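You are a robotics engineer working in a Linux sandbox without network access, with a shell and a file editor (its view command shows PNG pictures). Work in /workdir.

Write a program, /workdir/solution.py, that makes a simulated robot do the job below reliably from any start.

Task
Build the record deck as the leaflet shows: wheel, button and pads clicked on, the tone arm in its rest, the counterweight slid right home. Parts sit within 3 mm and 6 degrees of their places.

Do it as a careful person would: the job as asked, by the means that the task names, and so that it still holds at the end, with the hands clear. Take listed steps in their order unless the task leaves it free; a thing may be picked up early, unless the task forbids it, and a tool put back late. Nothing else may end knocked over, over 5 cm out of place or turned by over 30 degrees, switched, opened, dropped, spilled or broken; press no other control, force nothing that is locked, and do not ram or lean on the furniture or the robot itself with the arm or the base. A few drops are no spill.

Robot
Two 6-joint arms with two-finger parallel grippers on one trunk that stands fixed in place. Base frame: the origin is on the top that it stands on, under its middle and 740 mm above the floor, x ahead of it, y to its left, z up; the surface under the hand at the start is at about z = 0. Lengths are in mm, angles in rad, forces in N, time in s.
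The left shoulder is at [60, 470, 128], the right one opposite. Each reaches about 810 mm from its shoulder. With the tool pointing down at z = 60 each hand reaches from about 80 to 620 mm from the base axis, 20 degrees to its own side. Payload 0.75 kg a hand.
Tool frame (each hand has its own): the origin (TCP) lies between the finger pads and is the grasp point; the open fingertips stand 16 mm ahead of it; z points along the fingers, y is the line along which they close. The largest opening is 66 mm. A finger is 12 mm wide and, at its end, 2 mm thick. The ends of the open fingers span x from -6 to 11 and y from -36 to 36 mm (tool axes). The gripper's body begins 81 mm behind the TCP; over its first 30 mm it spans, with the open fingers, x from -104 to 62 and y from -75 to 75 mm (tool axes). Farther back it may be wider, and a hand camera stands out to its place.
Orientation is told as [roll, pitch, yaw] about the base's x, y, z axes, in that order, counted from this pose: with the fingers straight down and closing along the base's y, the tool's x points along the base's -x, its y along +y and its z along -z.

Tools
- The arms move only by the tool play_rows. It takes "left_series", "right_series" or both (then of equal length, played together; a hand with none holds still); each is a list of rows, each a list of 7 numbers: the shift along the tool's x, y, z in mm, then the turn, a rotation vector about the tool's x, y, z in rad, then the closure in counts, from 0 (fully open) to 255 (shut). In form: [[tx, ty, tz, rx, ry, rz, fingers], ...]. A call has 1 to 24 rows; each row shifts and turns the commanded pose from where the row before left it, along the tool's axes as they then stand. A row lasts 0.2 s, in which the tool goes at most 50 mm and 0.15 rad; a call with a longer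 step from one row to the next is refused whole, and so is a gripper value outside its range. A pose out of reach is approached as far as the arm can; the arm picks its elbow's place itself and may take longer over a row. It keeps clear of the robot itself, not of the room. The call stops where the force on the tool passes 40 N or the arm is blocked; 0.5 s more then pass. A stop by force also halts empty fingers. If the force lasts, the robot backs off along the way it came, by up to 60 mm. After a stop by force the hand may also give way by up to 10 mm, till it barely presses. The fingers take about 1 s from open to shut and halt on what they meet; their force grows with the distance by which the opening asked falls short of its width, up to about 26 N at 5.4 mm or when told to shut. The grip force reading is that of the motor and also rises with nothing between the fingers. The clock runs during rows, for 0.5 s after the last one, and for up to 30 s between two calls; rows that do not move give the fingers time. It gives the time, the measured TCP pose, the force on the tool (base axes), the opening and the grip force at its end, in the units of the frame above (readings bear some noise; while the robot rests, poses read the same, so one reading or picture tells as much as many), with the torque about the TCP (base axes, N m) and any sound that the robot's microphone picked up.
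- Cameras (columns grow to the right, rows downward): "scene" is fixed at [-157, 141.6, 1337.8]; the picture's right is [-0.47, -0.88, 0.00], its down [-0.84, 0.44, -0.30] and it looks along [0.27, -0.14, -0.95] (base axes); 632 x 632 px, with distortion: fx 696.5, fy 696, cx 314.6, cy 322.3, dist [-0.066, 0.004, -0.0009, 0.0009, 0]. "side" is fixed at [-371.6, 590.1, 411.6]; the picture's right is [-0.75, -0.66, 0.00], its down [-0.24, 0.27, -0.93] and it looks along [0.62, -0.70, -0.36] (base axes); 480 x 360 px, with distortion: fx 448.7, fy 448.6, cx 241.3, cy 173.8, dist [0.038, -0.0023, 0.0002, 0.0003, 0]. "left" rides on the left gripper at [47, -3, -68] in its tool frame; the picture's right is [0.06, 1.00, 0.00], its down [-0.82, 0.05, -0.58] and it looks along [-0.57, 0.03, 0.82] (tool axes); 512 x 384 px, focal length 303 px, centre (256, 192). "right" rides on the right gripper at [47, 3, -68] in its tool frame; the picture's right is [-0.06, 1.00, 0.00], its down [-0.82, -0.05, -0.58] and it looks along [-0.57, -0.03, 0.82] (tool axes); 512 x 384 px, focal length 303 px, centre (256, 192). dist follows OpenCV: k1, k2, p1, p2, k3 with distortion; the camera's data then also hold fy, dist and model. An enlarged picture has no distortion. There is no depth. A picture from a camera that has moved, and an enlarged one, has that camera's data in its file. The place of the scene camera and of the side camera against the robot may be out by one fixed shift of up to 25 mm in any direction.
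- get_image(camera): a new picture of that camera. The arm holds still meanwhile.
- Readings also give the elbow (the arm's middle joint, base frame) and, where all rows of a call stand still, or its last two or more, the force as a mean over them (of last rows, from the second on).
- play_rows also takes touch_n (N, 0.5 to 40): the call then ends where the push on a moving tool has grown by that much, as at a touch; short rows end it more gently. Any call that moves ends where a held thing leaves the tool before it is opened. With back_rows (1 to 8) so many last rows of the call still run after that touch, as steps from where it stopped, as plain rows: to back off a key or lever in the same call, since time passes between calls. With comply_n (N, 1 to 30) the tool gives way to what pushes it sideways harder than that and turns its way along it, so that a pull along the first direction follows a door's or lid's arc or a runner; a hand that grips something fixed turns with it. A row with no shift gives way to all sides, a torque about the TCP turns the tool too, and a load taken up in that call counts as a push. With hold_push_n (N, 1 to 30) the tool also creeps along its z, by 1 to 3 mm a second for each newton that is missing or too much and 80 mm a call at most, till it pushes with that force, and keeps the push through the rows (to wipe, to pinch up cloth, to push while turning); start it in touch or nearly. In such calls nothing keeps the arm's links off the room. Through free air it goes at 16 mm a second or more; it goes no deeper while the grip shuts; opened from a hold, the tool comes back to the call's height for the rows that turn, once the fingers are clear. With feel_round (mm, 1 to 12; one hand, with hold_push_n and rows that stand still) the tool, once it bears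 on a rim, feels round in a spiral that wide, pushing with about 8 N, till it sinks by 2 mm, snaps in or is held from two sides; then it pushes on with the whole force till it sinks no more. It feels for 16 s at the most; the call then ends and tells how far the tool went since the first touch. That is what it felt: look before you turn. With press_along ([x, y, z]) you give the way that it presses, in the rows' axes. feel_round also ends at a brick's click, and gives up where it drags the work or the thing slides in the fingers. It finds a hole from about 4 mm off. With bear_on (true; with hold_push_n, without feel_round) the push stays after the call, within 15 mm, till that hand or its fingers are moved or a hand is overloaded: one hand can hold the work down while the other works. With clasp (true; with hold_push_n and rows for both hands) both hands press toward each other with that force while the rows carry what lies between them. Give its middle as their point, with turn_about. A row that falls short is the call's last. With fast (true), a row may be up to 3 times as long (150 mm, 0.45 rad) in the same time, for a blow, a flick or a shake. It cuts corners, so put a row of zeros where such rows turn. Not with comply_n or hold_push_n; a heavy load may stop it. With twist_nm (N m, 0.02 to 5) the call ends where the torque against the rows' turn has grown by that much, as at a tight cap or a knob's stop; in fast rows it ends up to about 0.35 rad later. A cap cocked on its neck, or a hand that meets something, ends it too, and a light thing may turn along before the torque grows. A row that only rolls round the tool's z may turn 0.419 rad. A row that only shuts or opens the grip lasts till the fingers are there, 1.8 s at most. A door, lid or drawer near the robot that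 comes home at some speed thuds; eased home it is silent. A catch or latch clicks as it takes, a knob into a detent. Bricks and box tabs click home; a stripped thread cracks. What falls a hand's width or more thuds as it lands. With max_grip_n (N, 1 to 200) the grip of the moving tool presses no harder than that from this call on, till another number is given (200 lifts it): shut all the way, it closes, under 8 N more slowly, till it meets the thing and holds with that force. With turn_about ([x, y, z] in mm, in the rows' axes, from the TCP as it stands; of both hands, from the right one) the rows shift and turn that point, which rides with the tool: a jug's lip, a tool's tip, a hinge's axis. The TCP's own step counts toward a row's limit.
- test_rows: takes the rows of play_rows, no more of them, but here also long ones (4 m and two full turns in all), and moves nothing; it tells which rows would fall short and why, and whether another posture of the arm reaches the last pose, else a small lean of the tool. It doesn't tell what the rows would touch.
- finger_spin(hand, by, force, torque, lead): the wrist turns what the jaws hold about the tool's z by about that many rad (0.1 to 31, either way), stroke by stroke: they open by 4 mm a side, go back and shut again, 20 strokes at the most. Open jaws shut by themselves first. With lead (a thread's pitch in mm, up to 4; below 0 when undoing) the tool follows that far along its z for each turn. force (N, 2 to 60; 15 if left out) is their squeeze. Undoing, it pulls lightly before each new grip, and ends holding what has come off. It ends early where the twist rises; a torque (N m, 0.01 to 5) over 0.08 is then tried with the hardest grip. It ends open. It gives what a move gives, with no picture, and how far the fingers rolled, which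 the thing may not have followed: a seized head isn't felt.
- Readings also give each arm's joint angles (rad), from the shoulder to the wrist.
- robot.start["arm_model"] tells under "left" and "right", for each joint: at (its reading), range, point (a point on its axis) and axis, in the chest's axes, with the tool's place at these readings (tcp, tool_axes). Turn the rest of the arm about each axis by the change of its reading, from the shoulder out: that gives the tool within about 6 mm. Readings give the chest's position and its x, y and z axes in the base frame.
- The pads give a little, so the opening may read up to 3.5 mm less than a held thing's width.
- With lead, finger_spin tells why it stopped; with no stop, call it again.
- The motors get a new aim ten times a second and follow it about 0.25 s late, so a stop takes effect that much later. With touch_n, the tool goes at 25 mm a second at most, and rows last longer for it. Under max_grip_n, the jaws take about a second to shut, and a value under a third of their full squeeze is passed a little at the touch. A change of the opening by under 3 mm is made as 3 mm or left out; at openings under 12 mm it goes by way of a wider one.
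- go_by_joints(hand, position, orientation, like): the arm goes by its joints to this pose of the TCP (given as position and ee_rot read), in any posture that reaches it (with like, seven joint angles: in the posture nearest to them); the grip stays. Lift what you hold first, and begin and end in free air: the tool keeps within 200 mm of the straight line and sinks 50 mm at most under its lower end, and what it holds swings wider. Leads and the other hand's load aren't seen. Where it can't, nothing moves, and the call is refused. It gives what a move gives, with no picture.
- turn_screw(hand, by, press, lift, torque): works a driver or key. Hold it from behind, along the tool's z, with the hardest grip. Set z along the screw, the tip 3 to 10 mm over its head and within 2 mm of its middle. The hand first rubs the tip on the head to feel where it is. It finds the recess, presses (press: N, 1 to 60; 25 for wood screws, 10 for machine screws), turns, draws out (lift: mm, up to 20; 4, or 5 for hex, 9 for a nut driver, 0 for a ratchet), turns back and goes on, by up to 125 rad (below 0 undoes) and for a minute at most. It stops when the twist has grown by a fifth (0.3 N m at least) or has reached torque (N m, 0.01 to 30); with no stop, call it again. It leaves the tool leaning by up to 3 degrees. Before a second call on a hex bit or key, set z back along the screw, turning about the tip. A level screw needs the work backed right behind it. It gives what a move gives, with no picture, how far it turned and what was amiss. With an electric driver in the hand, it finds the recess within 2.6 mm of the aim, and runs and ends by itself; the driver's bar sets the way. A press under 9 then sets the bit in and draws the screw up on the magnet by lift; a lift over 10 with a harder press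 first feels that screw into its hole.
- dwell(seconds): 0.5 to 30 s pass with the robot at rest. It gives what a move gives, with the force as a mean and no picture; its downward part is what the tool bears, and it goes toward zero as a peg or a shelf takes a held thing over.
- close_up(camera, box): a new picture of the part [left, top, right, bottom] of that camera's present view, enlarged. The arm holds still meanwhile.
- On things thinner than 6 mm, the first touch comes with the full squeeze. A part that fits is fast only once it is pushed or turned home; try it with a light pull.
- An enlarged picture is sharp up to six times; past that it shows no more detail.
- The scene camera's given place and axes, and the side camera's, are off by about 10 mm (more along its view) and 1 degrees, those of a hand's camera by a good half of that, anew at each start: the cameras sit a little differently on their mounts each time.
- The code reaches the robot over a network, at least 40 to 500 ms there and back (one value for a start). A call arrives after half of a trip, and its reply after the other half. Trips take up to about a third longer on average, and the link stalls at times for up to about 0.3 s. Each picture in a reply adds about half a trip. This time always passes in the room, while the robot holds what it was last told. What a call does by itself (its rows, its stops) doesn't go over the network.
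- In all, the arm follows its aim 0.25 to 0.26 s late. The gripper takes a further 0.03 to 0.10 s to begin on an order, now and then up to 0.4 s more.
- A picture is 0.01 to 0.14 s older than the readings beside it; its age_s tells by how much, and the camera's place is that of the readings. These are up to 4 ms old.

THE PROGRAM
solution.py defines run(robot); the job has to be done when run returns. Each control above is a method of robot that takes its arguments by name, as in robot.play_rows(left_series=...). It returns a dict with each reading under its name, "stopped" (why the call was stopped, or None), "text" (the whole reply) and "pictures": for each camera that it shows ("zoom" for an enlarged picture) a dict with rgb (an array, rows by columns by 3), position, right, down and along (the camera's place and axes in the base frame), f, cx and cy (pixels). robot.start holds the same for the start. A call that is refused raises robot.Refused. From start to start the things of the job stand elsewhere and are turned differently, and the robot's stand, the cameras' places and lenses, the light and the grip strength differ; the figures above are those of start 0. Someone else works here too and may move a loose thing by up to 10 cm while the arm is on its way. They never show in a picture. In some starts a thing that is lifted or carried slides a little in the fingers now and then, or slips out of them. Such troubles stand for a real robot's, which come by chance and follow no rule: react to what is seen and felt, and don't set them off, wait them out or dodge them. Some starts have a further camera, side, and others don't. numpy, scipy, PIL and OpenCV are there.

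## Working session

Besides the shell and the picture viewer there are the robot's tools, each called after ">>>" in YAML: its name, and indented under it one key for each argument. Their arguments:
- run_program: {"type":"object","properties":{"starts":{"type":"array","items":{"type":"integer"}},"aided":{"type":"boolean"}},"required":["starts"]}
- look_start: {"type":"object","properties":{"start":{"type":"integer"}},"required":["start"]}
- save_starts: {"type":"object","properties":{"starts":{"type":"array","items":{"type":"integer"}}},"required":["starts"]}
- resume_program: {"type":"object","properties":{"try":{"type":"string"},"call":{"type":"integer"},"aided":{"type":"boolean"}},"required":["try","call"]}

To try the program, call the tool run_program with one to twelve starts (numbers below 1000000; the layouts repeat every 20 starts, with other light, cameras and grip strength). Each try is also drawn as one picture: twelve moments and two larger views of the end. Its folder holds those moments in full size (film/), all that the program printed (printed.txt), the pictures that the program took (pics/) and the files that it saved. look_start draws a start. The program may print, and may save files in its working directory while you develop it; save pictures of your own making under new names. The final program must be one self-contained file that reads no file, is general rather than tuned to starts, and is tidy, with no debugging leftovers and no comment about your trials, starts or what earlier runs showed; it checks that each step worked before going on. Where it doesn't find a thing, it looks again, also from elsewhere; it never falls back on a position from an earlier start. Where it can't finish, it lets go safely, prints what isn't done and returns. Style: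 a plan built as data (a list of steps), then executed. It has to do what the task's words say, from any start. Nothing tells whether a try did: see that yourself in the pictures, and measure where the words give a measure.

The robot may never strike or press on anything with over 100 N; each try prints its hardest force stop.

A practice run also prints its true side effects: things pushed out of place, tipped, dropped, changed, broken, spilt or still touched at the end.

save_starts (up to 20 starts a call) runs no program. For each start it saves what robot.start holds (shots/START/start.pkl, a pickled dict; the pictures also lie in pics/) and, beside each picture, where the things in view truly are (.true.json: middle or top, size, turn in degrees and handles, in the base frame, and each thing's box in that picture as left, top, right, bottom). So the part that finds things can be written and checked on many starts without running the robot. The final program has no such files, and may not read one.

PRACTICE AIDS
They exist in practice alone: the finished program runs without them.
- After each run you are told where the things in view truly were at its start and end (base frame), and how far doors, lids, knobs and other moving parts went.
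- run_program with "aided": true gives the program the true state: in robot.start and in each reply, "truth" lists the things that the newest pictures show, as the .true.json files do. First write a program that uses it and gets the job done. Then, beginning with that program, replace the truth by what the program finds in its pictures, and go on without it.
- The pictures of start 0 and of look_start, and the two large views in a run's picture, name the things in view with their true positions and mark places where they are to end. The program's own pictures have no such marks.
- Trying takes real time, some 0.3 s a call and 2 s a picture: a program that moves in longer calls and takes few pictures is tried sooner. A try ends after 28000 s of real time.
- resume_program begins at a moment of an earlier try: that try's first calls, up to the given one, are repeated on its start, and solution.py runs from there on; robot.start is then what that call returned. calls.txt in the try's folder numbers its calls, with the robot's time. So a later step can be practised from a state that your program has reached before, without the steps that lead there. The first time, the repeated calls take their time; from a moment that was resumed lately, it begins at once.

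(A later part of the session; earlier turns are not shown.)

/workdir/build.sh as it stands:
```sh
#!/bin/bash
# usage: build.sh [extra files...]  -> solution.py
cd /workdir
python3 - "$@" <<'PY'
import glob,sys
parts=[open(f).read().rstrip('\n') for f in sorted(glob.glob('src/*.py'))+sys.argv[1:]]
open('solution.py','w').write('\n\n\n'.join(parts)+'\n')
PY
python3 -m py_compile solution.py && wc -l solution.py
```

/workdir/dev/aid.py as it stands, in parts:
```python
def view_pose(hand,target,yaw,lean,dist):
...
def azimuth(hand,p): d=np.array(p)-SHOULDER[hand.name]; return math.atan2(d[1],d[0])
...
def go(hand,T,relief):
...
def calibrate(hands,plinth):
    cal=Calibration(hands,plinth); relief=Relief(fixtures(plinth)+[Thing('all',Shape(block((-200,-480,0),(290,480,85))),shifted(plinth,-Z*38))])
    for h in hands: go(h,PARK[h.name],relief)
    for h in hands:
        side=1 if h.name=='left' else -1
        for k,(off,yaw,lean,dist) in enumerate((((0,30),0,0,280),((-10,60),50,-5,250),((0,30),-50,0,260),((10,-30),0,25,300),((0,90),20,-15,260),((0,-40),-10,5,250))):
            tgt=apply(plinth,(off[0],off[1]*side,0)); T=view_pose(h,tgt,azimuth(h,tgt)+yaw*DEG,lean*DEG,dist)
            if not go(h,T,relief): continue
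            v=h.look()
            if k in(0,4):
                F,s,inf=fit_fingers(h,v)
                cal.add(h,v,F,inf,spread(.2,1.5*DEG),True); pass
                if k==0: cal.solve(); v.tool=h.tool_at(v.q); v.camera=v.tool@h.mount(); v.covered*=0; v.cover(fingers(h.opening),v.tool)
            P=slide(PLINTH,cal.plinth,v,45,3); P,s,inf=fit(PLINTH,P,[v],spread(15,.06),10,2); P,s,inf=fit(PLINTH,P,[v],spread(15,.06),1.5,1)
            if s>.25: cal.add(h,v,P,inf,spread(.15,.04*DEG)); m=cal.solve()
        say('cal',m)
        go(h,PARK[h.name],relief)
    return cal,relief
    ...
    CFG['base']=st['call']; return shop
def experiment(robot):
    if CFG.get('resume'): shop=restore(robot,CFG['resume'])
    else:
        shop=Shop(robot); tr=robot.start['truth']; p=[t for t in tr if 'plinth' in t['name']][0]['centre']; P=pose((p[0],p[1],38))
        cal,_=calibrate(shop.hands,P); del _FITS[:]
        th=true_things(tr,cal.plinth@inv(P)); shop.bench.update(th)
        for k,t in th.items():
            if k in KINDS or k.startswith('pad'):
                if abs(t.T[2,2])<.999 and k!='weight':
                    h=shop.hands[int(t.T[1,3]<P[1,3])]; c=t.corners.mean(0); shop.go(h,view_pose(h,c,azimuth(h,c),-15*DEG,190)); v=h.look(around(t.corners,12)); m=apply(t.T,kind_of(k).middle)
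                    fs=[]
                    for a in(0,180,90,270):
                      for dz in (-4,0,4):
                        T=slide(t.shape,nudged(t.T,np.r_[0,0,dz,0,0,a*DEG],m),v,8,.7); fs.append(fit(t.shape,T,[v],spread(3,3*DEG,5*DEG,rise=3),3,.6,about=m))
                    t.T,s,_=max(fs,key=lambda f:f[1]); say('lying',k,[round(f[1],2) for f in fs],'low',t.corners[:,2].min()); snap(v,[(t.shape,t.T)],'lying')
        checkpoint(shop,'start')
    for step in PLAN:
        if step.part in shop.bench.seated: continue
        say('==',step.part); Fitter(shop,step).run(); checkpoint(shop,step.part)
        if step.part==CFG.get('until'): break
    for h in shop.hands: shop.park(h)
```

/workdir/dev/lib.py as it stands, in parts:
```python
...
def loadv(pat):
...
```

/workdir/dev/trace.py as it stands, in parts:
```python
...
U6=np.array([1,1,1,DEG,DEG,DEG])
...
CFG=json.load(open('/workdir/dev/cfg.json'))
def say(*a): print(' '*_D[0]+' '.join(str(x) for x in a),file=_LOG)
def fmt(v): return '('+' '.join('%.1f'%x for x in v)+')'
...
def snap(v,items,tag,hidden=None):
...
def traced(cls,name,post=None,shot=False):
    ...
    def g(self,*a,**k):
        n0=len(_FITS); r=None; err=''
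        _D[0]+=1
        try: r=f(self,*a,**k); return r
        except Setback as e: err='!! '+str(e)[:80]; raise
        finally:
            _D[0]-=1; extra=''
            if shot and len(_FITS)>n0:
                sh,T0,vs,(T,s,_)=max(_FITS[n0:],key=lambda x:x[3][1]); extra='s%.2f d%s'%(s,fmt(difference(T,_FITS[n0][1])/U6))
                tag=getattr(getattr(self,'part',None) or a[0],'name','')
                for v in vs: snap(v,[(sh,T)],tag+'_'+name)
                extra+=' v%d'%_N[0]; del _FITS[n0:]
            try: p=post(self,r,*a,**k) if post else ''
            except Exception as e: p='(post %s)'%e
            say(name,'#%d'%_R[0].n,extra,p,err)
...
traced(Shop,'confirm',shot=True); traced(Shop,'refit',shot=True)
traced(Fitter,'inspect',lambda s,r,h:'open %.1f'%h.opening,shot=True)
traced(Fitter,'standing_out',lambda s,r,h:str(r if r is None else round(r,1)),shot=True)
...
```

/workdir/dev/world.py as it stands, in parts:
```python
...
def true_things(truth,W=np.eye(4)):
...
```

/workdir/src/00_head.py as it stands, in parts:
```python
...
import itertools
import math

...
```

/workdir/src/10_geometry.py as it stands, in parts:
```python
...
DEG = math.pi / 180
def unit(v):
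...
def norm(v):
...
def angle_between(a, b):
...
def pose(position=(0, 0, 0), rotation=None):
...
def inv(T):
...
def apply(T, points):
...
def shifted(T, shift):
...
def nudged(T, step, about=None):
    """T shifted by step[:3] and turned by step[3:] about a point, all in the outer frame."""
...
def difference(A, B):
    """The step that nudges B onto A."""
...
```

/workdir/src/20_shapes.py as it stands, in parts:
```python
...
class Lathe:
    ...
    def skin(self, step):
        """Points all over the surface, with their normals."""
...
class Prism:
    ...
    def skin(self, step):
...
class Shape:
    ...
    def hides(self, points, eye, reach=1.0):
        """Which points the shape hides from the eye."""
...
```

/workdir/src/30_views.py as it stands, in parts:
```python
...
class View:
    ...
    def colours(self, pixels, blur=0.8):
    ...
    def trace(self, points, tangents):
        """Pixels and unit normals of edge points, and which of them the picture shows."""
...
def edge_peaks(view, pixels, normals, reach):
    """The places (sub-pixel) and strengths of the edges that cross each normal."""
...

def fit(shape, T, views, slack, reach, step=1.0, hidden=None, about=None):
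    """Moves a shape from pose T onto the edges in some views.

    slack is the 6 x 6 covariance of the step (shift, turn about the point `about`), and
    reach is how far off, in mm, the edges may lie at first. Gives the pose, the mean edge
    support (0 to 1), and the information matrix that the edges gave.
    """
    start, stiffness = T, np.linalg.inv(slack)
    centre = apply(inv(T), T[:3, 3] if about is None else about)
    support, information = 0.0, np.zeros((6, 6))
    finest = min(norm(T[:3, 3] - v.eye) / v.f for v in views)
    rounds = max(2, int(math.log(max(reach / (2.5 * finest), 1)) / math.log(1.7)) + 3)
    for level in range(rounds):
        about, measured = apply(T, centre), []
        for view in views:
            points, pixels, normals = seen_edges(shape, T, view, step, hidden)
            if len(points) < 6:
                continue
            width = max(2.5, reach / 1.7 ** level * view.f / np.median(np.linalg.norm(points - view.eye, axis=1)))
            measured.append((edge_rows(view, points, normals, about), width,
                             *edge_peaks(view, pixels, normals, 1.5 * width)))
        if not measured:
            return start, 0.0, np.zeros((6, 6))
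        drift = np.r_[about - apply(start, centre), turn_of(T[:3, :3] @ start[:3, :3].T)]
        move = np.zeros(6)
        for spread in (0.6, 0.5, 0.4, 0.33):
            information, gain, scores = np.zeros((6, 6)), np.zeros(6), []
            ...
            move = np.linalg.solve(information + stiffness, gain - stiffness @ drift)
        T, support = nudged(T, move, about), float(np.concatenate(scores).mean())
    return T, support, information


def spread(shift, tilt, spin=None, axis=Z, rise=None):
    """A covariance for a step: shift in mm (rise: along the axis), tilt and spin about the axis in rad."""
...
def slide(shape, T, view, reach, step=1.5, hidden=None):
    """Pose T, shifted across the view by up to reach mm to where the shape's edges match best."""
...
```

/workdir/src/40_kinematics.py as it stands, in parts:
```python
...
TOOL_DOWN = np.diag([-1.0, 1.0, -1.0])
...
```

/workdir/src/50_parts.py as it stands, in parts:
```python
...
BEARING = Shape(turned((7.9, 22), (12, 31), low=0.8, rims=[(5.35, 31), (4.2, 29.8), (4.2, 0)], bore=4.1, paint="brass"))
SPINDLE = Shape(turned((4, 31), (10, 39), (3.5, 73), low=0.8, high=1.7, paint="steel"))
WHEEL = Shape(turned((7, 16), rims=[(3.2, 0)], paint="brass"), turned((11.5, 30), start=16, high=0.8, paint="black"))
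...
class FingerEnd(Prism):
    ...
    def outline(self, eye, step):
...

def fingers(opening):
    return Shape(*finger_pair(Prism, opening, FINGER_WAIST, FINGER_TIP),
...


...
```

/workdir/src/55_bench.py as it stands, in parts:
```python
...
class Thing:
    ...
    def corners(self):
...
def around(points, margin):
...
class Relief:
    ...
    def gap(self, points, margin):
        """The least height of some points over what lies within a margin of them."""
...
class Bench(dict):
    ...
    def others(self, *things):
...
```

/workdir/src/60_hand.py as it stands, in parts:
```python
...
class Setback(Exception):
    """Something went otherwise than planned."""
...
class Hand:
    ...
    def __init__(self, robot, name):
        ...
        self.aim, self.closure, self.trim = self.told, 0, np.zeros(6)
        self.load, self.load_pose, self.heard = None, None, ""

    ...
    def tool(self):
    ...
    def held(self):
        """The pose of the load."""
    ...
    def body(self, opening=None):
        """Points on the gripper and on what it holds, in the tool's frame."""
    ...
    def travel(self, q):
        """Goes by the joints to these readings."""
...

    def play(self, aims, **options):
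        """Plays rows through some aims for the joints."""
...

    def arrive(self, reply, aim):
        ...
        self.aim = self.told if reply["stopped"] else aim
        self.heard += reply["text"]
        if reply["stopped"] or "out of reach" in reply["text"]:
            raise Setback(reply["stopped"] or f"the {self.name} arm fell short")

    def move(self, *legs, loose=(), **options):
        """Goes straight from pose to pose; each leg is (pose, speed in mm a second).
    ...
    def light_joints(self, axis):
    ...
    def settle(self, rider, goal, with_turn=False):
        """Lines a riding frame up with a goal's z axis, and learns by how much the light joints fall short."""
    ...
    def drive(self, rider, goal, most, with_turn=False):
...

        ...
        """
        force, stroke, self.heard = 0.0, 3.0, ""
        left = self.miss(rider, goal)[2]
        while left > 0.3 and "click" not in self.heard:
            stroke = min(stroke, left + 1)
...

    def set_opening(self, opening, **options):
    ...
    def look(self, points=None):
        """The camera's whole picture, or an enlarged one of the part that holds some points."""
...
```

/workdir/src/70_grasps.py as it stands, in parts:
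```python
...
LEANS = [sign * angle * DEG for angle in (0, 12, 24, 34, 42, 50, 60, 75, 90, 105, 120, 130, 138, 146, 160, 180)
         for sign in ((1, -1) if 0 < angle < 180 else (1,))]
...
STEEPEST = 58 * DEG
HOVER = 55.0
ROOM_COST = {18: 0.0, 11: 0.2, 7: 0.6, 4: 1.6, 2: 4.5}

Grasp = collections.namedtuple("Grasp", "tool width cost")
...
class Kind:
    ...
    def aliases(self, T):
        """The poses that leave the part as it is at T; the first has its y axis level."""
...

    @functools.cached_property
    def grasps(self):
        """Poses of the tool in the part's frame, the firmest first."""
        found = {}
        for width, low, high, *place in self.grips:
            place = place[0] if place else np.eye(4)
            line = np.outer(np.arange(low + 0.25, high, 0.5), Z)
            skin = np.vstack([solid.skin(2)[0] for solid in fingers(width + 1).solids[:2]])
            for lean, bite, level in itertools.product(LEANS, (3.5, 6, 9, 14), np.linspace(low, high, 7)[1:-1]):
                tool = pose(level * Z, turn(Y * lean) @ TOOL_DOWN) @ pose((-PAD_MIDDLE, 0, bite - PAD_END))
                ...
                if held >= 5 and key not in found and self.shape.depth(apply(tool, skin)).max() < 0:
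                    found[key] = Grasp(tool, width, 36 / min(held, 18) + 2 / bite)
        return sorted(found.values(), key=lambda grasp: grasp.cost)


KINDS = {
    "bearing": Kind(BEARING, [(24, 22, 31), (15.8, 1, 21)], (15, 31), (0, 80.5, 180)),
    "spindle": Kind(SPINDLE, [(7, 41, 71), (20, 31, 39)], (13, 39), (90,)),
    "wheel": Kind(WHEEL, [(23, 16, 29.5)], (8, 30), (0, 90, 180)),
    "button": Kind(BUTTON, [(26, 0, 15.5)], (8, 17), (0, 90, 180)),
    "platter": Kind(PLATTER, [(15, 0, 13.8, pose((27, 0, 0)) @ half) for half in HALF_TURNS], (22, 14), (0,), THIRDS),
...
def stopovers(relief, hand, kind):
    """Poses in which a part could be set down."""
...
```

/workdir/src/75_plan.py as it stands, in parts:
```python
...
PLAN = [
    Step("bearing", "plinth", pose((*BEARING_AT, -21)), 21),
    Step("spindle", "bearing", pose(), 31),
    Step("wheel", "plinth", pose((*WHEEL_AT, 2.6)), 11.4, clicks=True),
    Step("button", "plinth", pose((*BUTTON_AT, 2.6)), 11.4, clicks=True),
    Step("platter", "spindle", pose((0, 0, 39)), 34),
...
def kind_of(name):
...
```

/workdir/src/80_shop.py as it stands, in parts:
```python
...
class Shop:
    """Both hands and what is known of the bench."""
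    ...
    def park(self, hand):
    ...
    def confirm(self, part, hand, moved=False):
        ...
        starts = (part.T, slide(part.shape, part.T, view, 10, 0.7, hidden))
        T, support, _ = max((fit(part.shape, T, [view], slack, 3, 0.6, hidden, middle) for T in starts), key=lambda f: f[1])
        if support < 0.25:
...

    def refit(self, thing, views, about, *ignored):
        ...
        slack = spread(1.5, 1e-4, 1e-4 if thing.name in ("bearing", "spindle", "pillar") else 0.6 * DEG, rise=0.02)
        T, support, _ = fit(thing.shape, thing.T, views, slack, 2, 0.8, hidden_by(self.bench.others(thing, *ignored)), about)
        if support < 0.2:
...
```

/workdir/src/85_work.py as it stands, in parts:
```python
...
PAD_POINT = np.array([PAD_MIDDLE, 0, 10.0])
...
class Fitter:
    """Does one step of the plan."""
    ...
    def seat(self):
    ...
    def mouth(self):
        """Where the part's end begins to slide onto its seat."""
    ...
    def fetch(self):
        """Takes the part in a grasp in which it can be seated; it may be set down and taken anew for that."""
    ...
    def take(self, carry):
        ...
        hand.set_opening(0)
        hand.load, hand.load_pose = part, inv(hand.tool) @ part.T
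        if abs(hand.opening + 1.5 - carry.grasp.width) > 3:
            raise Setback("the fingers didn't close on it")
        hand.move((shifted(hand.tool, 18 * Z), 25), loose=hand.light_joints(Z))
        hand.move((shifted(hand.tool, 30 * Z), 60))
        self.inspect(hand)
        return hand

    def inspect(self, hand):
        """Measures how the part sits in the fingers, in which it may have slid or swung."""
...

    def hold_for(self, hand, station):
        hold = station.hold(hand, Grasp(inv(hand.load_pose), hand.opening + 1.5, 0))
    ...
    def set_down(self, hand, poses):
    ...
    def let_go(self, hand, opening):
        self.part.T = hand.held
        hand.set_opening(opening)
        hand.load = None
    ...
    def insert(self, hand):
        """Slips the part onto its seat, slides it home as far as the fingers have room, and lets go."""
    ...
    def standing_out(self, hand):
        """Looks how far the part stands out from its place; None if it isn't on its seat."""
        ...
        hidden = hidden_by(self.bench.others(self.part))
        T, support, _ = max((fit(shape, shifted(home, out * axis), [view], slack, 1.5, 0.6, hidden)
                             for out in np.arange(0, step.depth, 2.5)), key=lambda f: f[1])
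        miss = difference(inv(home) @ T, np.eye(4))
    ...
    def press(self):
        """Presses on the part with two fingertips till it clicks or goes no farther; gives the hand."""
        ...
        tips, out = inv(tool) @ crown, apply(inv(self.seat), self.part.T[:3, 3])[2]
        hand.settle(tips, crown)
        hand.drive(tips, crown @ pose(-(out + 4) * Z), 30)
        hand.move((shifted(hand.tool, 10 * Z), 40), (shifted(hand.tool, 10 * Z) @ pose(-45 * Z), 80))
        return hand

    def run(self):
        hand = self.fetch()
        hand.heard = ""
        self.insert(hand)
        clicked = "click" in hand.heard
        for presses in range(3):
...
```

View /workdir/tmp/m.png

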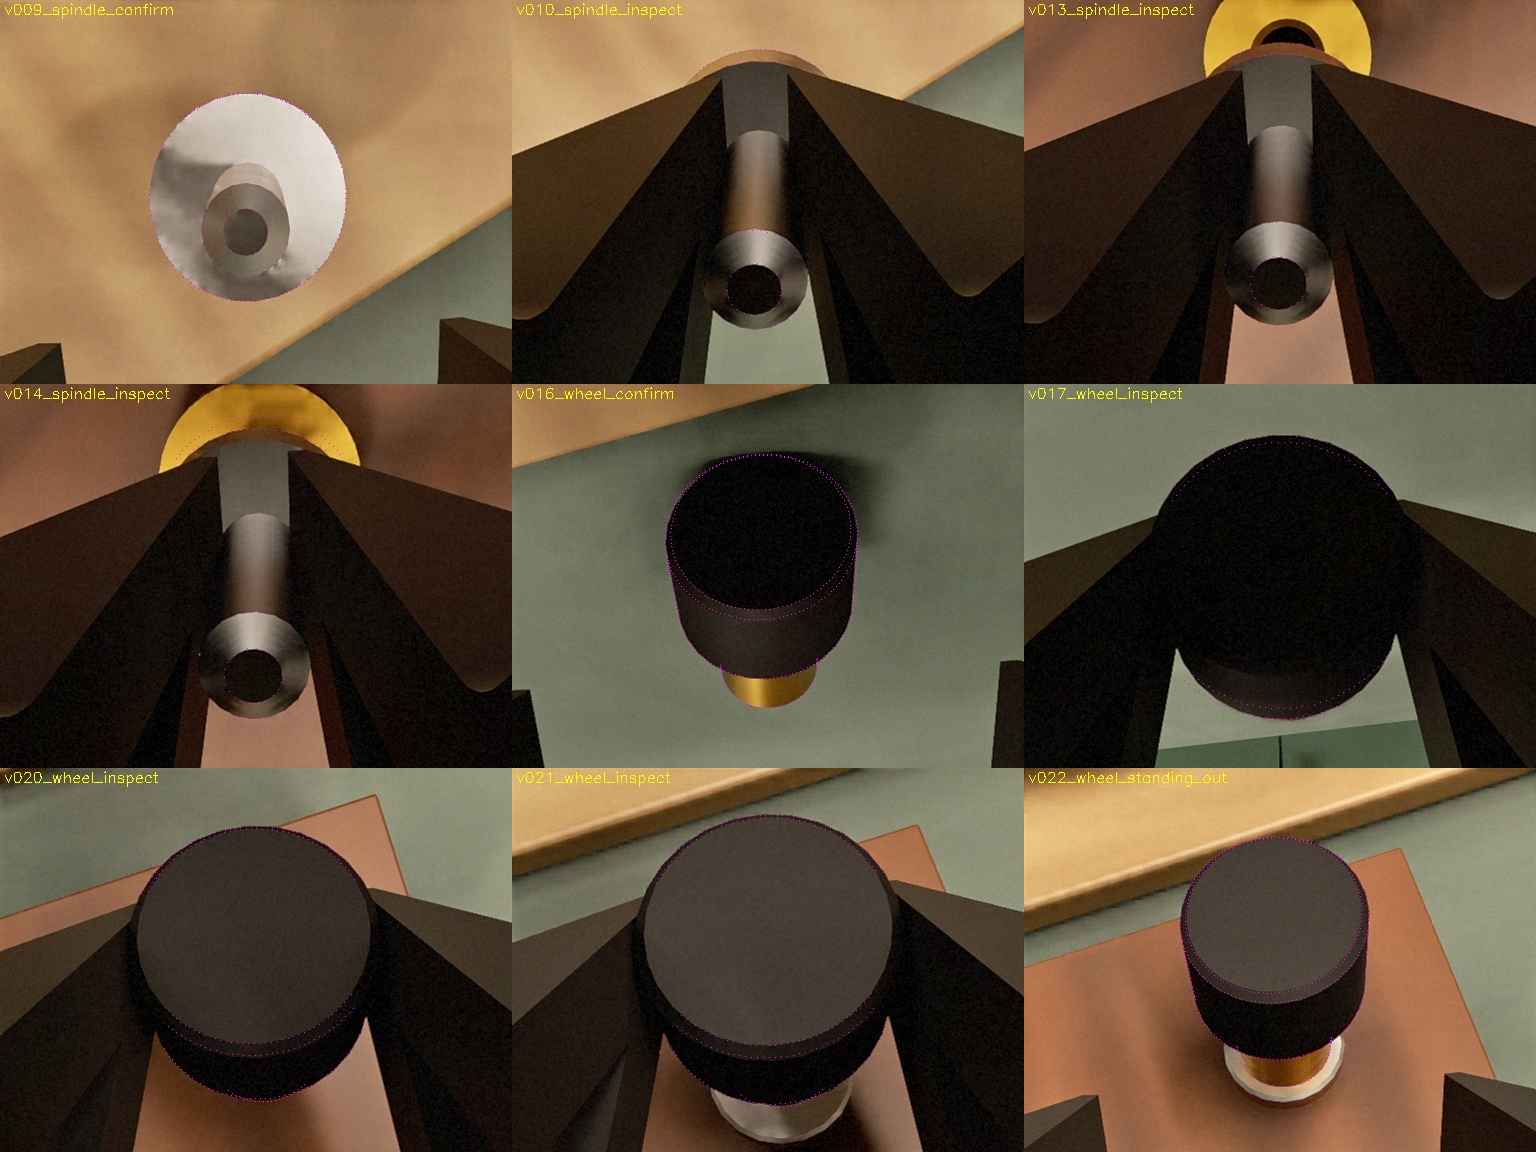

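```bash
cd /workdir; python3 - <<'E'
p='src/30_views.py'; s=open(p).read()
s=s.replace('''def fit(shape, T, views''','''Fit = collections.namedtuple("Fit", "T support evidence information")


def fit(shape, T, views''')
s=s.replace('''reach is how far off, in mm, the edges may lie at first. Gives the pose, the mean edge
    support (0 to 1), and the information matrix that the edges gave.''','''reach is how far off, in mm, the edges may lie at first. Gives the pose, the mean (0 to 1)
    and the sum (in mm) of the edges' support, and the information matrix that they gave.''')
s=s.replace("    support, information = 0.0, np.zeros((6, 6))\n","")
s=s.replace("return start, 0.0, np.zeros((6, 6))","return Fit(start, 0.0, 0.0, np.zeros((6, 6)))")
s=s.replace('''        T, support = nudged(T, move, about), float(np.concatenate(scores).mean())
    return T, support, information''','''        T, scores = nudged(T, move, about), np.concatenate(scores)
    return Fit(T, float(scores.mean()), step * float(scores.sum()), information)''')
open(p,'w').write(s)

p='src/70_grasps.py'; s=open(p).read()
s=s.replace("found[key] = Grasp(tool, width, 36 / min(held, 18) + 2 / bite)","found[key] = Grasp(tool, width, 36 / min(held, 18) + 2 / bite + 6 * self.doubt(tool, width))")
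s=s.replace('''    @functools.cached_property
    def grasps(self):''','''    def doubt(self, tool, width):
        """How badly, in mm, the hand's camera tells the sideways place of the part's end in a grasp."""
        eye = apply(tool, CAMERA_PLACE)
        points, tangents = self.shape.outline(eye, 1.5)
        seen = ~fingers(width - 2).hides(apply(inv(tool), points), CAMERA_PLACE)
        pull = np.cross(tangents[seen], unit(points[seen] - eye))
        rows = np.c_[pull, np.cross(points[seen], pull)] / 0.25
        covariance = np.linalg.inv(rows.T @ rows + np.linalg.inv(spread(2, 3 * DEG)))
        return math.sqrt(covariance[0, 0] + covariance[1, 1])

    @functools.cached_property
    def grasps(self):''')
s=s.replace("HOVER = 55.0\n","HOVER = 55.0\nCAMERA_PLACE = np.array([47.0, 0, -68])\n")
open(p,'w').write(s)

p='src/80_shop.py'; s=open(p).read()
s=s.replace("T, support, _ = max((fit(part.shape, T, [view], slack, 3, 0.6, hidden, middle) for T in starts), key=lambda f: f[1])","T, support, *_ = max((fit(part.shape, T, [view], slack, 3, 0.6, hidden, middle) for T in starts), key=lambda f: f.evidence)")
s=s.replace("T, support, _ = fit(thing.shape","T, support, *_ = fit(thing.shape")
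open(p,'w').write(s)

p='src/85_work.py'; s=open(p).read()
a=s.index('    def inspect('); b=s.index('    def hold_for')
s=s[:a]+'''    def inspect(self, hand, firm=True):
        """Measures how the part sits in the fingers, in which it may have slid or swung."""
        view = hand.look(around(apply(hand.held, self.part.shape.corners), 5))
        axes, pivot = np.kron(np.eye(2), view.tool[:3, :3]), apply(view.tool, PAD_POINT)
        slack = axes @ np.diag(np.r_[2, 0.8, 2, np.array([2, 4, 2]) * DEG] ** 2) @ axes.T
        guesses = [(1.15, 0, 0.1)] * firm + [(1.08, 0, 1)] + [(1, angle, 1) for angle in (8, -8, 18, -18, 30, -30)]
        rated = []
        for favour, angle, looseness in guesses:
            T = nudged(view.tool @ hand.load_pose, np.r_[0, 0, 0, view.tool[:3, 1] * angle * DEG], pivot)
            found = fit(self.part.shape, T, [view], slack * looseness ** 2, 3 * looseness, 0.5, about=pivot)
            rated.append((favour * found.evidence, found))
        best = max(rated, key=lambda r: r[0])[1]
        if best.support < 0.18:
            raise Setback("it isn't seen in the fingers")
        hand.load_pose = inv(view.tool) @ best.T
        return best

'''+s[b:]
s=s.replace("        self.inspect(hand)\n        return hand","        self.inspect(hand, firm=False)\n        return hand")
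s=s.replace("T, support, _ = max((fit(shape, shifted(home","T, support, *_ = max((fit(shape, shifted(home")
s=s.replace("for out in np.arange(0, step.depth, 2.5)), key=lambda f: f[1])","for out in np.arange(0, step.depth, 2.5)), key=lambda f: f.evidence)")
s=s.replace('"click" in hand.heard','hand.heard_click').replace('hand.heard = ""','hand.heard_click = False')
open(p,'w').write(s)

p='src/60_hand.py'; s=open(p).read()
s=s.replace('self.load, self.load_pose, self.heard = None, None, ""','self.load, self.load_pose, self.heard_click = None, None, False')
s=s.replace('        self.heard += reply["text"]\n','        self.heard_click |= bool(re.search("heard.*(snap|click)", reply["text"]))\n')
s=s.replace('force, stroke, self.heard = 0.0, 3.0, ""','force, stroke = 0.0, 3.0').replace('"click" not in self.heard','not self.heard_click')
open(p,'w').write(s)

p='dev/trace.py'; s=open(p).read()
s=s.replace("sh,T0,vs,(T,s,_)=max(_FITS[n0:],key=lambda x:x[3][1]); extra='s%.2f d%s'%(s,fmt(difference(T,_FITS[n0][1])/U6))",
 "k_=[i for i,x in enumerate(_FITS[n0:]) if x[3] is r]; sh,T0,vs,(T,s,ev,_)=_FITS[n0+k_[0]] if k_ else max(_FITS[n0:],key=lambda x:x[3][2]); extra='s%.2f%s d%s'%(s,' h%d'%k_[0] if k_ else '',fmt(difference(T,_FITS[n0][1])/U6))")
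s=s.replace("lambda s,r,h:'open %.1f'%h.opening","lambda s,r,h,**k:'open %.1f'%h.opening")
open(p,'w').write(s)
p='dev/aid.py'; s=open(p).read()
s=s.replace("F,s,inf=fit_fingers","F,s,_,inf=fit_fingers").replace("P,s,inf=fit(","P,s,_,inf=fit(").replace("t.T,s,_=max(fs","t.T,s,*_=max(fs")
open(p,'w').write(s)
E
sed -i 's/^import math$/import math\nimport re/' src/00_head.py
sed -i 's/        hand.set_opening(opening)\n        self.shop.go(hand, shifted(tool, 20/XX/' src/85_work.py
python3 - <<'E'
p='/workdir/src/85_work.py'; s=open(p).read()
s=s.replace('''        hand.settle(tips, crown)
''','''        hand.settle(tips, crown)
        hand.heard_click = False
''')
open(p,'w').write(s)
E
cat > /tmp/a.py <<'E'
exec(open('/workdir/dev/lib.py').read())
for n,k in KINDS.items():
    t0=time.time(); g=k.grasps; d={}
    for x in g:
        R=x.tool[:3,:3]@TOOL_DOWN; l=round(math.atan2(R[0,2],R[2,2])/DEG); d.setdefault(l,(x.cost,k.doubt(x.tool,x.width),x.width))
    print(n,len(g),'%.1fs'%(time.time()-t0),' '.join('%d:%.1f/%.2f/w%.0f'%(l,*d[l]) for l in sorted(d) if abs(l) in (0,12,24,42,75,90,120,138)))
E
python3 /tmp/a.py
```

```text
bearing 583 3.5s -138:3.0/0.09/w16 -120:3.8/0.14/w16 -90:4.8/0.23/w16 -75:4.5/0.21/w16 -42:4.6/0.22/w16 -24:3.4/0.18/w16 -12:3.4/0.20/w16 0:3.4/0.18/w16 12:3.4/0.22/w16 24:3.6/0.21/w16 42:4.8/0.25/w16 75:4.3/0.17/w16 90:4.5/0.18/w16 120:4.4/0.22/w16 138:3.7/0.21/w16
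spindle 700 4.6s -138:3.3/0.15/w7 -120:4.0/0.19/w7 -90:4.7/0.22/w7 -75:4.7/0.21/w7 -42:3.5/0.18/w7 -24:3.1/0.16/w7 -12:3.1/0.15/w7 0:3.2/0.14/w7 12:3.4/0.22/w7 24:4.1/0.29/w7 42:4.7/0.39/w7 75:4.4/0.17/w7 90:4.4/0.17/w7 120:4.0/0.19/w7 138:3.7/0.22/w7
wheel 491 2.7s -138:3.4/0.09/w23 -120:3.9/0.15/w23 -90:4.8/0.20/w23 -75:4.4/0.18/w23 -42:4.2/0.23/w23 -24:4.0/0.20/w23 -12:3.8/0.17/w23 0:3.8/0.17/w23 12:4.4/0.27/w23 24:6.1/0.56/w23 42:4.9/0.31/w23 75:4.3/0.17/w23 90:4.8/0.20/w23 120:4.5/0.24/w23 138:4.1/0.18/w23
button 529 2.3s -138:3.0/0.08/w26 -120:3.6/0.10/w26 -90:4.6/0.17/w26 -75:4.5/0.21/w26 -42:4.0/0.26/w26 -24:3.7/0.21/w26 -12:3.6/0.17/w26 0:3.4/0.14/w26 12:3.2/0.12/w26 24:5.3/0.47/w26 42:3.5/0.15/w26 75:4.3/0.16/w26 90:4.8/0.21/w26 120:4.9/0.30/w26 138:3.8/0.22/w26
platter 479 46.7s -120:3.1/0.04/w15 -90:3.7/0.04/w15 -75:3.5/0.03/w15 -24:3.5/0.03/w15 -12:2.9/0.03/w15 0:2.9/0.02/w15 12:2.9/0.02/w15 24:2.9/0.02/w15 42:2.9/0.02/w15 75:3.5/0.03/w15 90:3.7/0.04/w15 120:3.2/0.03/w15 138:3.0/0.03/w15
pad 396 1.5s -138:4.1/0.08/w22 -120:4.3/0.12/w22 -90:5.6/0.24/w22 -75:5.6/0.33/w22 -42:5.7/0.36/w22 -24:5.2/0.28/w22 -12:4.9/0.22/w22 0:4.6/0.17/w22 12:4.4/0.14/w22 24:4.8/0.21/w22 42:4.5/0.14/w22 75:4.8/0.21/w22 90:5.3/0.29/w22 120:6.0/0.41/w22 138:5.5/0.32/w22
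rest 527 6.7s -138:3.0/0.11/w17 -120:4.0/0.18/w17 -90:5.0/0.26/w17 -75:4.6/0.20/w17 -42:3.3/0.15/w17 -24:3.3/0.15/w17 -12:3.3/0.15/w17 0:3.3/0.14/w17 12:3.3/0.15/w17 24:3.8/0.23/w17 42:3.7/0.21/w17 75:4.3/0.14/w17 90:4.3/0.14/w17 120:3.8/0.14/w17 138:3.6/0.20/w17
pillar 398 2.9s -138:3.0/0.10/w18 -120:3.7/0.14/w18 -90:4.5/0.19/w18 -75:4.6/0.20/w18 -42:3.3/0.15/w18 -24:2.9/0.12/w18 -12:2.9/0.12/w18 0:3.1/0.12/w18 12:3.0/0.14/w18 24:3.5/0.23/w18 42:3.4/0.16/w18 75:4.1/0.11/w18 90:4.2/0.12/w18 120:3.9/0.17/w18 138:3.6/0.20/w18
tone arm 1076 21.0s -138:2.8/0.08/w22 -120:3.6/0.10/w22 -90:4.1/0.11/w22 -75:3.8/0.09/w22 -42:2.7/0.06/w22 -24:2.6/0.07/w22 -12:2.7/0.09/w22 0:2.8/0.08/w22 12:2.5/0.07/w22 24:2.5/0.06/w22 42:2.8/0.07/w22 75:4.0/0.12/w22 90:4.4/0.17/w22 120:3.5/0.08/w22 138:2.7/0.07/w22
weight 434 1.9s -138:3.6/0.08/w23 -120:3.8/0.11/w23 -90:4.8/0.24/w23 -75:5.3/0.31/w23 -42:5.2/0.34/w23 -24:4.8/0.27/w23 -12:4.5/0.22/w23 0:4.2/0.17/w23 12:4.0/0.14/w23 24:4.8/0.27/w23 42:4.1/0.15/w23 75:4.8/0.23/w23 90:5.1/0.28/w23 120:5.5/0.39/w23 138:5.0/0.31/w23
```

```bash
cd /workdir; python3 - <<'E'
p='src/70_grasps.py'; s=open(p).read()
s=s.replace('''            skin = np.vstack([solid.skin(2)[0] for solid in fingers(width + 1).solids[:2]])
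            for lean, bite, level in itertools.product(LEANS, (3.5, 6, 9, 14), np.linspace(low, high, 7)[1:-1]):''','''            skin = np.vstack([solid.skin(step)[0] for solid, step in zip(fingers(width + 1).solids, (2, 2, 4, 4))])
            for lean, bite, level in itertools.product(leans, (3.5, 6, 9, 14), np.linspace(low, high, 7)[1:-1]):''')
s=s.replace('''        found = {}
        for width''','''        found, leans = {}, LEANS if len(self.rests) > 1 or abs(self.rests[0][2, 2]) < 0.9 else LEANS[:5]
        for width''')
open(p,'w').write(s)
p='src/50_parts.py'; s=open(p).read()
s=s.replace("def fingers(opening):","@functools.lru_cache(64)\ndef fingers(opening):")
open(p,'w').write(s)
E
python3 /tmp/a.py | cut -c1-60; echo '{"resume":"/workdir/runs/027_start0/ck_spindle.pkl","pkl":1}' > dev/cfg.json; ./build.sh dev/world.py dev/trace.py dev/aid.py
```

```text
bearing 556 3.0s -138:3.0/0.09/w16 -120:3.8/0.14/w16 -90:4.8
spindle 632 3.3s -138:5.4/0.13/w20 -120:4.0/0.19/w7 -90:4.7/
wheel 491 2.7s -138:3.4/0.09/w23 -120:3.9/0.15/w23 -90:4.8/0
button 529 2.1s -138:3.0/0.08/w26 -120:3.6/0.10/w26 -90:4.6/
platter 87 8.4s -24:3.5/0.03/w15 -12:2.9/0.03/w15 0:2.9/0.02
pad 396 1.2s -138:4.1/0.08/w22 -120:4.3/0.12/w22 -90:5.6/0.2
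rest 527 7.2s -138:3.0/0.11/w17 -120:4.0/0.18/w17 -90:5.0/0.
pillar 398 2.9s -138:3.0/0.10/w18 -120:3.7/0.14/w18 -90:4.5/
tone arm 142 2.7s -24:2.6/0.07/w22 -12:2.7/0.09/w22 0:2.8/0.
weight 434 1.6s -138:3.6/0.08/w23 -120:3.8/0.11/w23 -90:4.8/
1652 solution.py
```

>>> resume_program:
  try: "027_start0"
  call: 125

```text
start 0: the program ran to its end; ended at 222 s after 10 calls; force stops 0; side effects: deck wheel is still touched; picture: runs/028_start0/film.png
truly, at the start (base frame, mm): brass bearing middle [186.0, -220.0, 24.0], turned -107.0 degrees; platter spindle middle [419.0, -274.0, 45.0], turned -104.0 degrees; spoked platter middle [340.0, 250.0, 31.0], turned -90.0 degrees; arm pillar middle [434.0, -340.0, 44.0], turned 39.0 degrees; arm rest middle [395.0, -235.0, 44.0], turned -90.0 degrees; silver tone arm middle [306.0, -375.0, 30.0], turned -90.0 degrees; counterweight middle [357.0, -269.0, 19.0], turned 109.0 degrees; drive wheel middle [131.0, -294.0, 12.0], turned 165.0 degrees; cream start button middle [322.0, -310.0, 17.0], turned -84.0 degrees; red record pad middle [151.0, 316.0, 10.0], turned 73.0 degrees; red record pad middle [42.0, 289.0, 6.0], turned -117.0 degrees; red record pad middle [204.0, 147.0, 14.0], turned -2.0 degrees; record deck plinth middle [270.0, -30.0, 26.0], turned -90.0 degrees; leaflet middle [562.0, 11.0, 133.0], turned -90.0 degrees; parts board middle [300.0, -310.0, 17.0], turned -90.0 degrees; parts board middle [300.0, 250.0, 14.0], turned -90.0 degrees
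truly, at the end (base frame, mm): brass bearing middle [179.0, -178.0, 10.0], turned 79.0 degrees; platter spindle middle [418.0, -275.0, 45.0], turned -108.0 degrees; spoked platter middle [340.0, 250.0, 31.0], turned -90.0 degrees; arm pillar middle [434.0, -340.0, 44.0], turned 39.0 degrees; arm rest middle [395.0, -235.0, 44.0], turned -90.0 degrees; silver tone arm middle [306.0, -375.0, 30.0], turned -90.0 degrees; counterweight middle [357.0, -269.0, 20.0], turned 109.0 degrees; drive wheel middle [131.0, -294.0, 59.0], turned -119.0 degrees; cream start button middle [322.0, -310.0, 17.0], turned -84.0 degrees; red record pad middle [151.0, 316.0, 10.0], turned 73.0 degrees; red record pad middle [42.0, 289.0, 6.0], turned -117.0 degrees; red record pad middle [204.0, 147.0, 14.0], turned -2.0 degrees; parts board middle [300.0, -310.0, 17.0], turned -90.0 degrees; record deck plinth middle [270.0, -30.0, 26.0], turned -90.0 degrees; parts board middle [300.0, 250.0, 14.0], turned -90.0 degrees
FAILED line 1394, in insert
    self.sight(hand, self.hold_for(hand, self.target()))
                     ~~~~~~~~~~~~~^^^^^^^^^^^^^^^^^^^^^
  File "solution.py", line 1355, in hold_for
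    raise Setback("it can't be brought there as it is held")
<run_path>.Setback: it can't be brought there as it is held
```

```bash
cd /workdir; ./L "" 90 260
```

```text
/workdir/runs/028_start0
== wheel
 confirm #5 s0.36 d(0.1 -0.0 0.8 0.3 1.0 -0.0) v1  
 inspect #10 s0.32 h4 d(-0.5 0.2 2.6 2.6 9.2 -0.9) v2 open 21.6 
take #10  right cost 9.5 lean 50 w23 op41 short0 tool(8.7 0.0 23.9) 
Traceback (most recent call last):
  File "solution.py", line 1583, in run
    try: experiment(robot)
         ~~~~~~~~~~^^^^^^^
  File "solution.py", line 1650, in experiment
    say('==',step.part); Fitter(shop,step).run(); checkpoint(shop,step.part)
                         ~~~~~~~~~~~~~~~~~~~~~^^
  File "solution.py", line 1467, in run
    self.insert(hand)
    ~~~~~~~~~~~^^^^^^
  File "solution.py", line 1394, in insert
    self.sight(hand, self.hold_for(hand, self.target()))
                     ~~~~~~~~~~~~~^^^^^^^^^^^^^^^^^^^^^
  File "solution.py", line 1355, in hold_for
    raise Setback("it can't be brought there as it is held")
<run_path>.Setback: it can't be brought there as it is held

calls 10 real 23.080888032913208 cpu 4.784711685
```

```bash
cd /workdir; wc -l runs/027_start0/calls.txt runs/028_start0/calls.txt; head -3 runs/027_start0/calls.txt | cut -c1-200; sed -n '34,38p;123,127p' runs/027_start0/calls.txt | cut -c1-160; echo; sed -n '34,38p;123,127p' runs/028_start0/calls.txt | cut -c1-160
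```

```text
 218 runs/027_start0/calls.txt
 135 runs/028_start0/calls.txt
 353 total
1 2.1 s play_rows
2 4.3 s go_by_joints
3 5.9 s play_rows
34 49.7 s go_by_joints
35 49.8 s close_up
36 55.2 s play_rows
37 57.6 s go_by_joints
38 60.1 s go_by_joints
123 198.6 s play_rows
124 200.8 s play_rows
125 200.9 s close_up
126 205.4 s play_rows
127 206.7 s play_rows

34 49.7 s go_by_joints
35 49.8 s close_up
36 55.2 s play_rows
37 57.6 s go_by_joints
38 60.1 s go_by_joints
123 200.1 s play_rows
124 202.3 s play_rows
125 202.4 s close_up
126 207.3 s play_rows
127 208.6 s play_rows
```

View /workdir/runs/028_start0/v002_wheel_inspect.jpg

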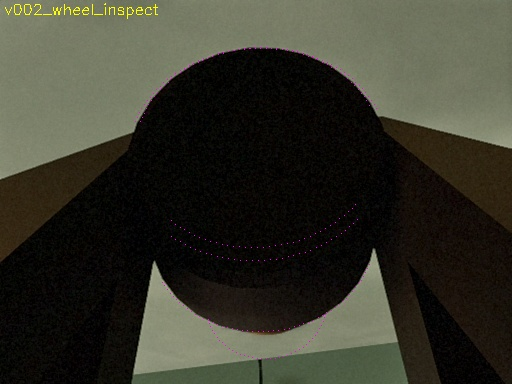

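```bash
cd /workdir
python3 - <<'E'
p='src/30_views.py'; s=open(p).read()
s=s.replace('''                             *edge_peaks(view, pixels, normals, 1.5 * width)))
''','''                             *edge_peaks(view, pixels, normals, 1.5 * width)))
            light.append(view.colours(pixels, 3.0).max(axis=1))
''')
s=s.replace("        about, measured = apply(T, centre), []\n","        about, measured, light = apply(T, centre), [], []\n")
s=s.replace('''    return Fit(T, float(scores.mean()), step * float(scores.sum()), information)''','''    lit = np.maximum(np.clip((np.concatenate(light) - 15) / 30, 0.05, 1), scores)
    return Fit(T, float(scores.sum() / lit.sum()), step * float((scores - 0.25 * lit).sum()), information)''')
s=s.replace('''reach is how far off, in mm, the edges may lie at first. Gives the pose, the mean (0 to 1)
    and the sum (in mm) of the edges' support, and the information matrix that they gave.''','''reach is how far off, in mm, the edges may lie at first. Gives the pose, the edges' mean support
    (0 to 1), the length of those that are seen less of those that are missed, and the information
    matrix that they gave. Edges that lie in the dark aren't missed.''')
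open(p,'w').write(s)
E
cat > /tmp/a.py <<'E'
exec(open('/workdir/dev/lib.py').read())
np.set_printoptions(precision=1)
for ref,pats,sh in(('027*/v021',('027*/v017','028*/v002','027*/v020'),WHEEL),('027*/v010',('027*/v013','027*/v014'),SPINDLE),('027*/v005',('027*/v006',),BEARING)):
  r=loadv('runs/%s*.pkl'%ref); L=inv(r.tool)@r.Ts[0]
  for pat in pats:
    view=loadv('runs/%s*.pkl'%pat); axes,pivot=np.kron(np.eye(2),view.tool[:3,:3]),apply(view.tool,PAD_POINT); slack=axes@np.diag(np.r_[2,.8,2,np.array([2,4,2])*DEG]**2)@axes.T; o=[]
    for a,lo in[(0,.1)]+[(a,1) for a in(0,8,-8,18,-18,30,-30)]:
        T=nudged(view.tool@L,np.r_[0,0,0,view.tool[:3,1]*a*DEG],pivot); f=fit(sh,T,[view],slack*lo**2,3*lo,.5,about=pivot); o.append('%d:%.2f/%.0f/%.1f°'%(a,f.support,f.evidence,angle_between((inv(view.tool)@f.T)[:3,2],L[:3,2])/DEG))
    print(pat,*o)
E
python3 /tmp/a.py
```

```text
027*/v017 0:0.72/30/0.4° 0:0.51/19/0.8° 8:0.56/18/16.6° -8:0.54/23/1.6° 18:0.56/18/16.7° -18:0.42/16/6.0° 30:0.54/14/28.2° -30:0.35/10/13.0°
028*/v002 0:0.62/26/0.6° 0:0.53/20/5.2° 8:0.54/17/16.7° -8:0.52/22/1.3° 18:0.53/17/16.8° -18:0.44/20/9.2° 30:0.54/14/28.7° -30:0.30/5/14.2°
027*/v020 0:0.79/40/0.0° 0:0.79/40/0.0° 8:0.80/40/0.1° -8:0.79/41/0.0° 18:0.54/17/16.5° -18:0.79/41/0.1° 30:0.50/13/28.1° -30:0.25/-0/18.2°
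027*/v013 0:0.43/6/0.2° 0:0.64/14/0.8° 8:0.22/-2/5.5° -8:0.38/5/5.9° 18:0.08/-11/17.4° -18:0.21/-1/17.4° 30:0.14/-6/28.6° -30:0.22/-1/29.4°
027*/v014 0:0.39/5/0.1° 0:0.41/8/0.6° 8:0.17/-6/7.6° -8:0.34/3/6.2° 18:0.24/-0/17.8° -18:0.19/-1/17.2° 30:0.23/-1/23.2° -30:0.15/-3/29.2°
027*/v006 0:0.55/28/0.2° 0:0.50/23/0.7° 8:0.50/23/0.7° -8:0.51/23/0.7° 18:0.50/23/0.7° -18:0.55/28/0.2° 30:0.14/-13/22.3° -30:0.27/1/33.8°
```

```bash
cd /workdir; python3 - <<'E'
p='src/85_work.py'; s=open(p).read()
s=s.replace("[(1.15, 0, 0.1)] * firm + [(1.08, 0, 1)] + [(1, angle, 1) for","[(3, 0, 0.1)] * firm + [(1.5, 0, 1)] + [(0, angle, 1) for")
s=s.replace("rated.append((favour * found.evidence, found))","rated.append((favour + found.evidence, found))")
s=s.replace("if best.support < 0.18:","if best.support < 0.22:")
s=s.replace('''        hand.load, hand.load_pose = part, inv(hand.tool) @ part.T
        if abs(hand.opening + 1.5 - carry.grasp.width) > 3:
            raise Setback("the fingers didn't close on it")
''','''        if abs(hand.opening + 1.5 - carry.grasp.width) > 3:
            self.let_go(hand, carry.take.opening)
            raise Setback("the fingers didn't close on it")
        hand.load, hand.load_pose = part, inv(hand.tool) @ part.T
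''')
s=s.replace('''        self.part.T = hand.held
        hand.set_opening(opening)''','''        if hand.load:
            self.part.T = hand.held
        hand.set_opening(opening)''')
a=s.index('    def run(self):')
s=s[:a]+'''    def secure(self, hand):
        """Presses the part till it is seen to be home and, if it has to, has clicked."""
        clicked = hand.heard_click
        for presses in range(4):
            out = self.standing_out(hand)
            if out is None:
                raise Setback("it isn't on its seat")
            if out < (2.2 if presses else 0.9) and (clicked or not self.step.clicks):
                self.bench.seated[self.step.part] = self.step.onto
                return
            if presses < 3:
                hand = self.press()
                clicked = clicked or hand.heard_click
        raise Setback("it doesn't go home")

    def recover(self, keep):
        """Draws the hands back after a setback. Gives the hand that keeps the part, or finds the part anew."""
        for hand in self.hands:
            hand.anchor()
            if hand.load and hand.opening < 3:
                hand.load = None
            if hand.load:
                near_seat = norm(hand.held[:3, 3] - self.mouth[:3, 3]) < self.step.depth + 10
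                way = self.seat[:3, 2] if near_seat else Z
                hand.move((shifted(hand.tool, (self.step.depth + 15) * way), 20), loose=hand.light_joints(way))
                self.inspect(hand)
                if keep:
                    return hand
                relief = self.bench.relief(self.part)
                self.set_down(hand, [A for T in stopovers(relief, hand, self.kind) for A in self.kind.aliases(T)])
            elif self.bench.relief().gap(apply(hand.tool, hand.body()), 18) < 20:
                self.let_go(hand, hand.opening)
        self.shop.locate(self.part)
        return None

    def run(self, attempts=6):
        """Tells whether the step got done."""
        hand, troubled = None, False
        for attempt in range(attempts):
            try:
                if troubled:
                    hand = self.recover(keep=attempt % 2 == 1)
                hand = hand or self.fetch()
                hand.heard_click = False
                self.insert(hand)
                self.secure(hand)
                return True
            except Setback as why:
                print(f"{self.step.part}: {why}")
                troubled = True
        return False
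'''
open(p,'w').write(s)
p='src/60_hand.py'; s=open(p).read()
s=s.replace('''    def play(self, aims''','''    def anchor(self):
        """Tells the arm to stay where it is, whatever it was aiming at."""
        self.travel(self.q)

    def play(self, aims''')
open(p,'w').write(s)

p='dev/aid.py'; s=open(p).read()
a=s.index('def experiment(')
s=s[:a]+'''def orient(shop,t):
    k=t.name
    if abs(t.T[2,2])<.999 and k!='weight':
        h=shop.hands[int(t.T[1,3]<shop.bench['plinth'].T[1,3]+60)]; c=t.corners.mean(0); h.set_opening(66); shop.go(h,view_pose(h,c,azimuth(h,c),-15*DEG,190)); v=h.look(around(t.corners,12)); m=apply(t.T,kind_of(k).middle)
        fs=[]
        for a in(0,180,90,270):
          for dz in (-4,0,4):
            T=slide(t.shape,nudged(t.T,np.r_[0,0,dz,0,0,a*DEG],m),v,8,.7); fs.append(fit(t.shape,T,[v],spread(3,3*DEG,5*DEG,rise=3),3,.6,about=m))
        t.T,s,*_=max(fs,key=lambda f:f.evidence); say('lying',k,round(s,2),'low %.1f'%t.corners[:,2].min()); snap(v,[(t.shape,t.T)],'lying'); del _FITS[:]
def locate(shop,part):
    for h in shop.hands: shop.park(h)
    th=true_things(shop.robot.get_image(camera='scene')['truth'],shop.W); c=[t for k,t in th.items() if k.rstrip(' 123')==part.name.rstrip(' 123')]
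    c=[t for t in c if all(norm(t.corners.mean(0)-o.corners.mean(0))>8 for o in shop.bench.others(part))]
    if not c: raise Setback('not found')
    part.T=min(c,key=lambda t:norm(t.T[:3,3]-part.T[:3,3])).T; say('located',part.name,part.T[:3,3]); orient(shop,part)
Shop.locate=locate
_print=print
def print(*a): say('PRINT',*a); _print(*a)
def experiment(robot):
    shop=Shop(robot); tr=robot.start['truth']; p=[t for t in tr if 'plinth' in t['name']][0]['centre']; P=pose((p[0],p[1],38))
    cal,_=calibrate(shop.hands,P); del _FITS[:]; shop.W=cal.plinth@inv(P)
    th=true_things(tr,shop.W); shop.bench.update(th)
    todo=[s for s in PLAN if s.part not in CFG.get('skip',())]
    for s in todo: orient(shop,th[s.part])
    for step in todo:
        if step.onto!='plinth' and step.onto not in shop.bench.seated: continue
        say('==',step.part,'clock',robot.clock)
        f=Fitter(shop,step)
        if not f.run(CFG.get('attempts',2)):
            try: f.recover(False)
            except Setback as e: say('recover failed',e)
    for h in shop.hands: shop.park(h)
    print('seated',list(shop.bench.seated))
'''
open(p,'w').write(s)
E
echo '{"pkl":1}' > dev/cfg.json; ./build.sh dev/world.py dev/trace.py dev/aid.py
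```

```text
1709 solution.py
```

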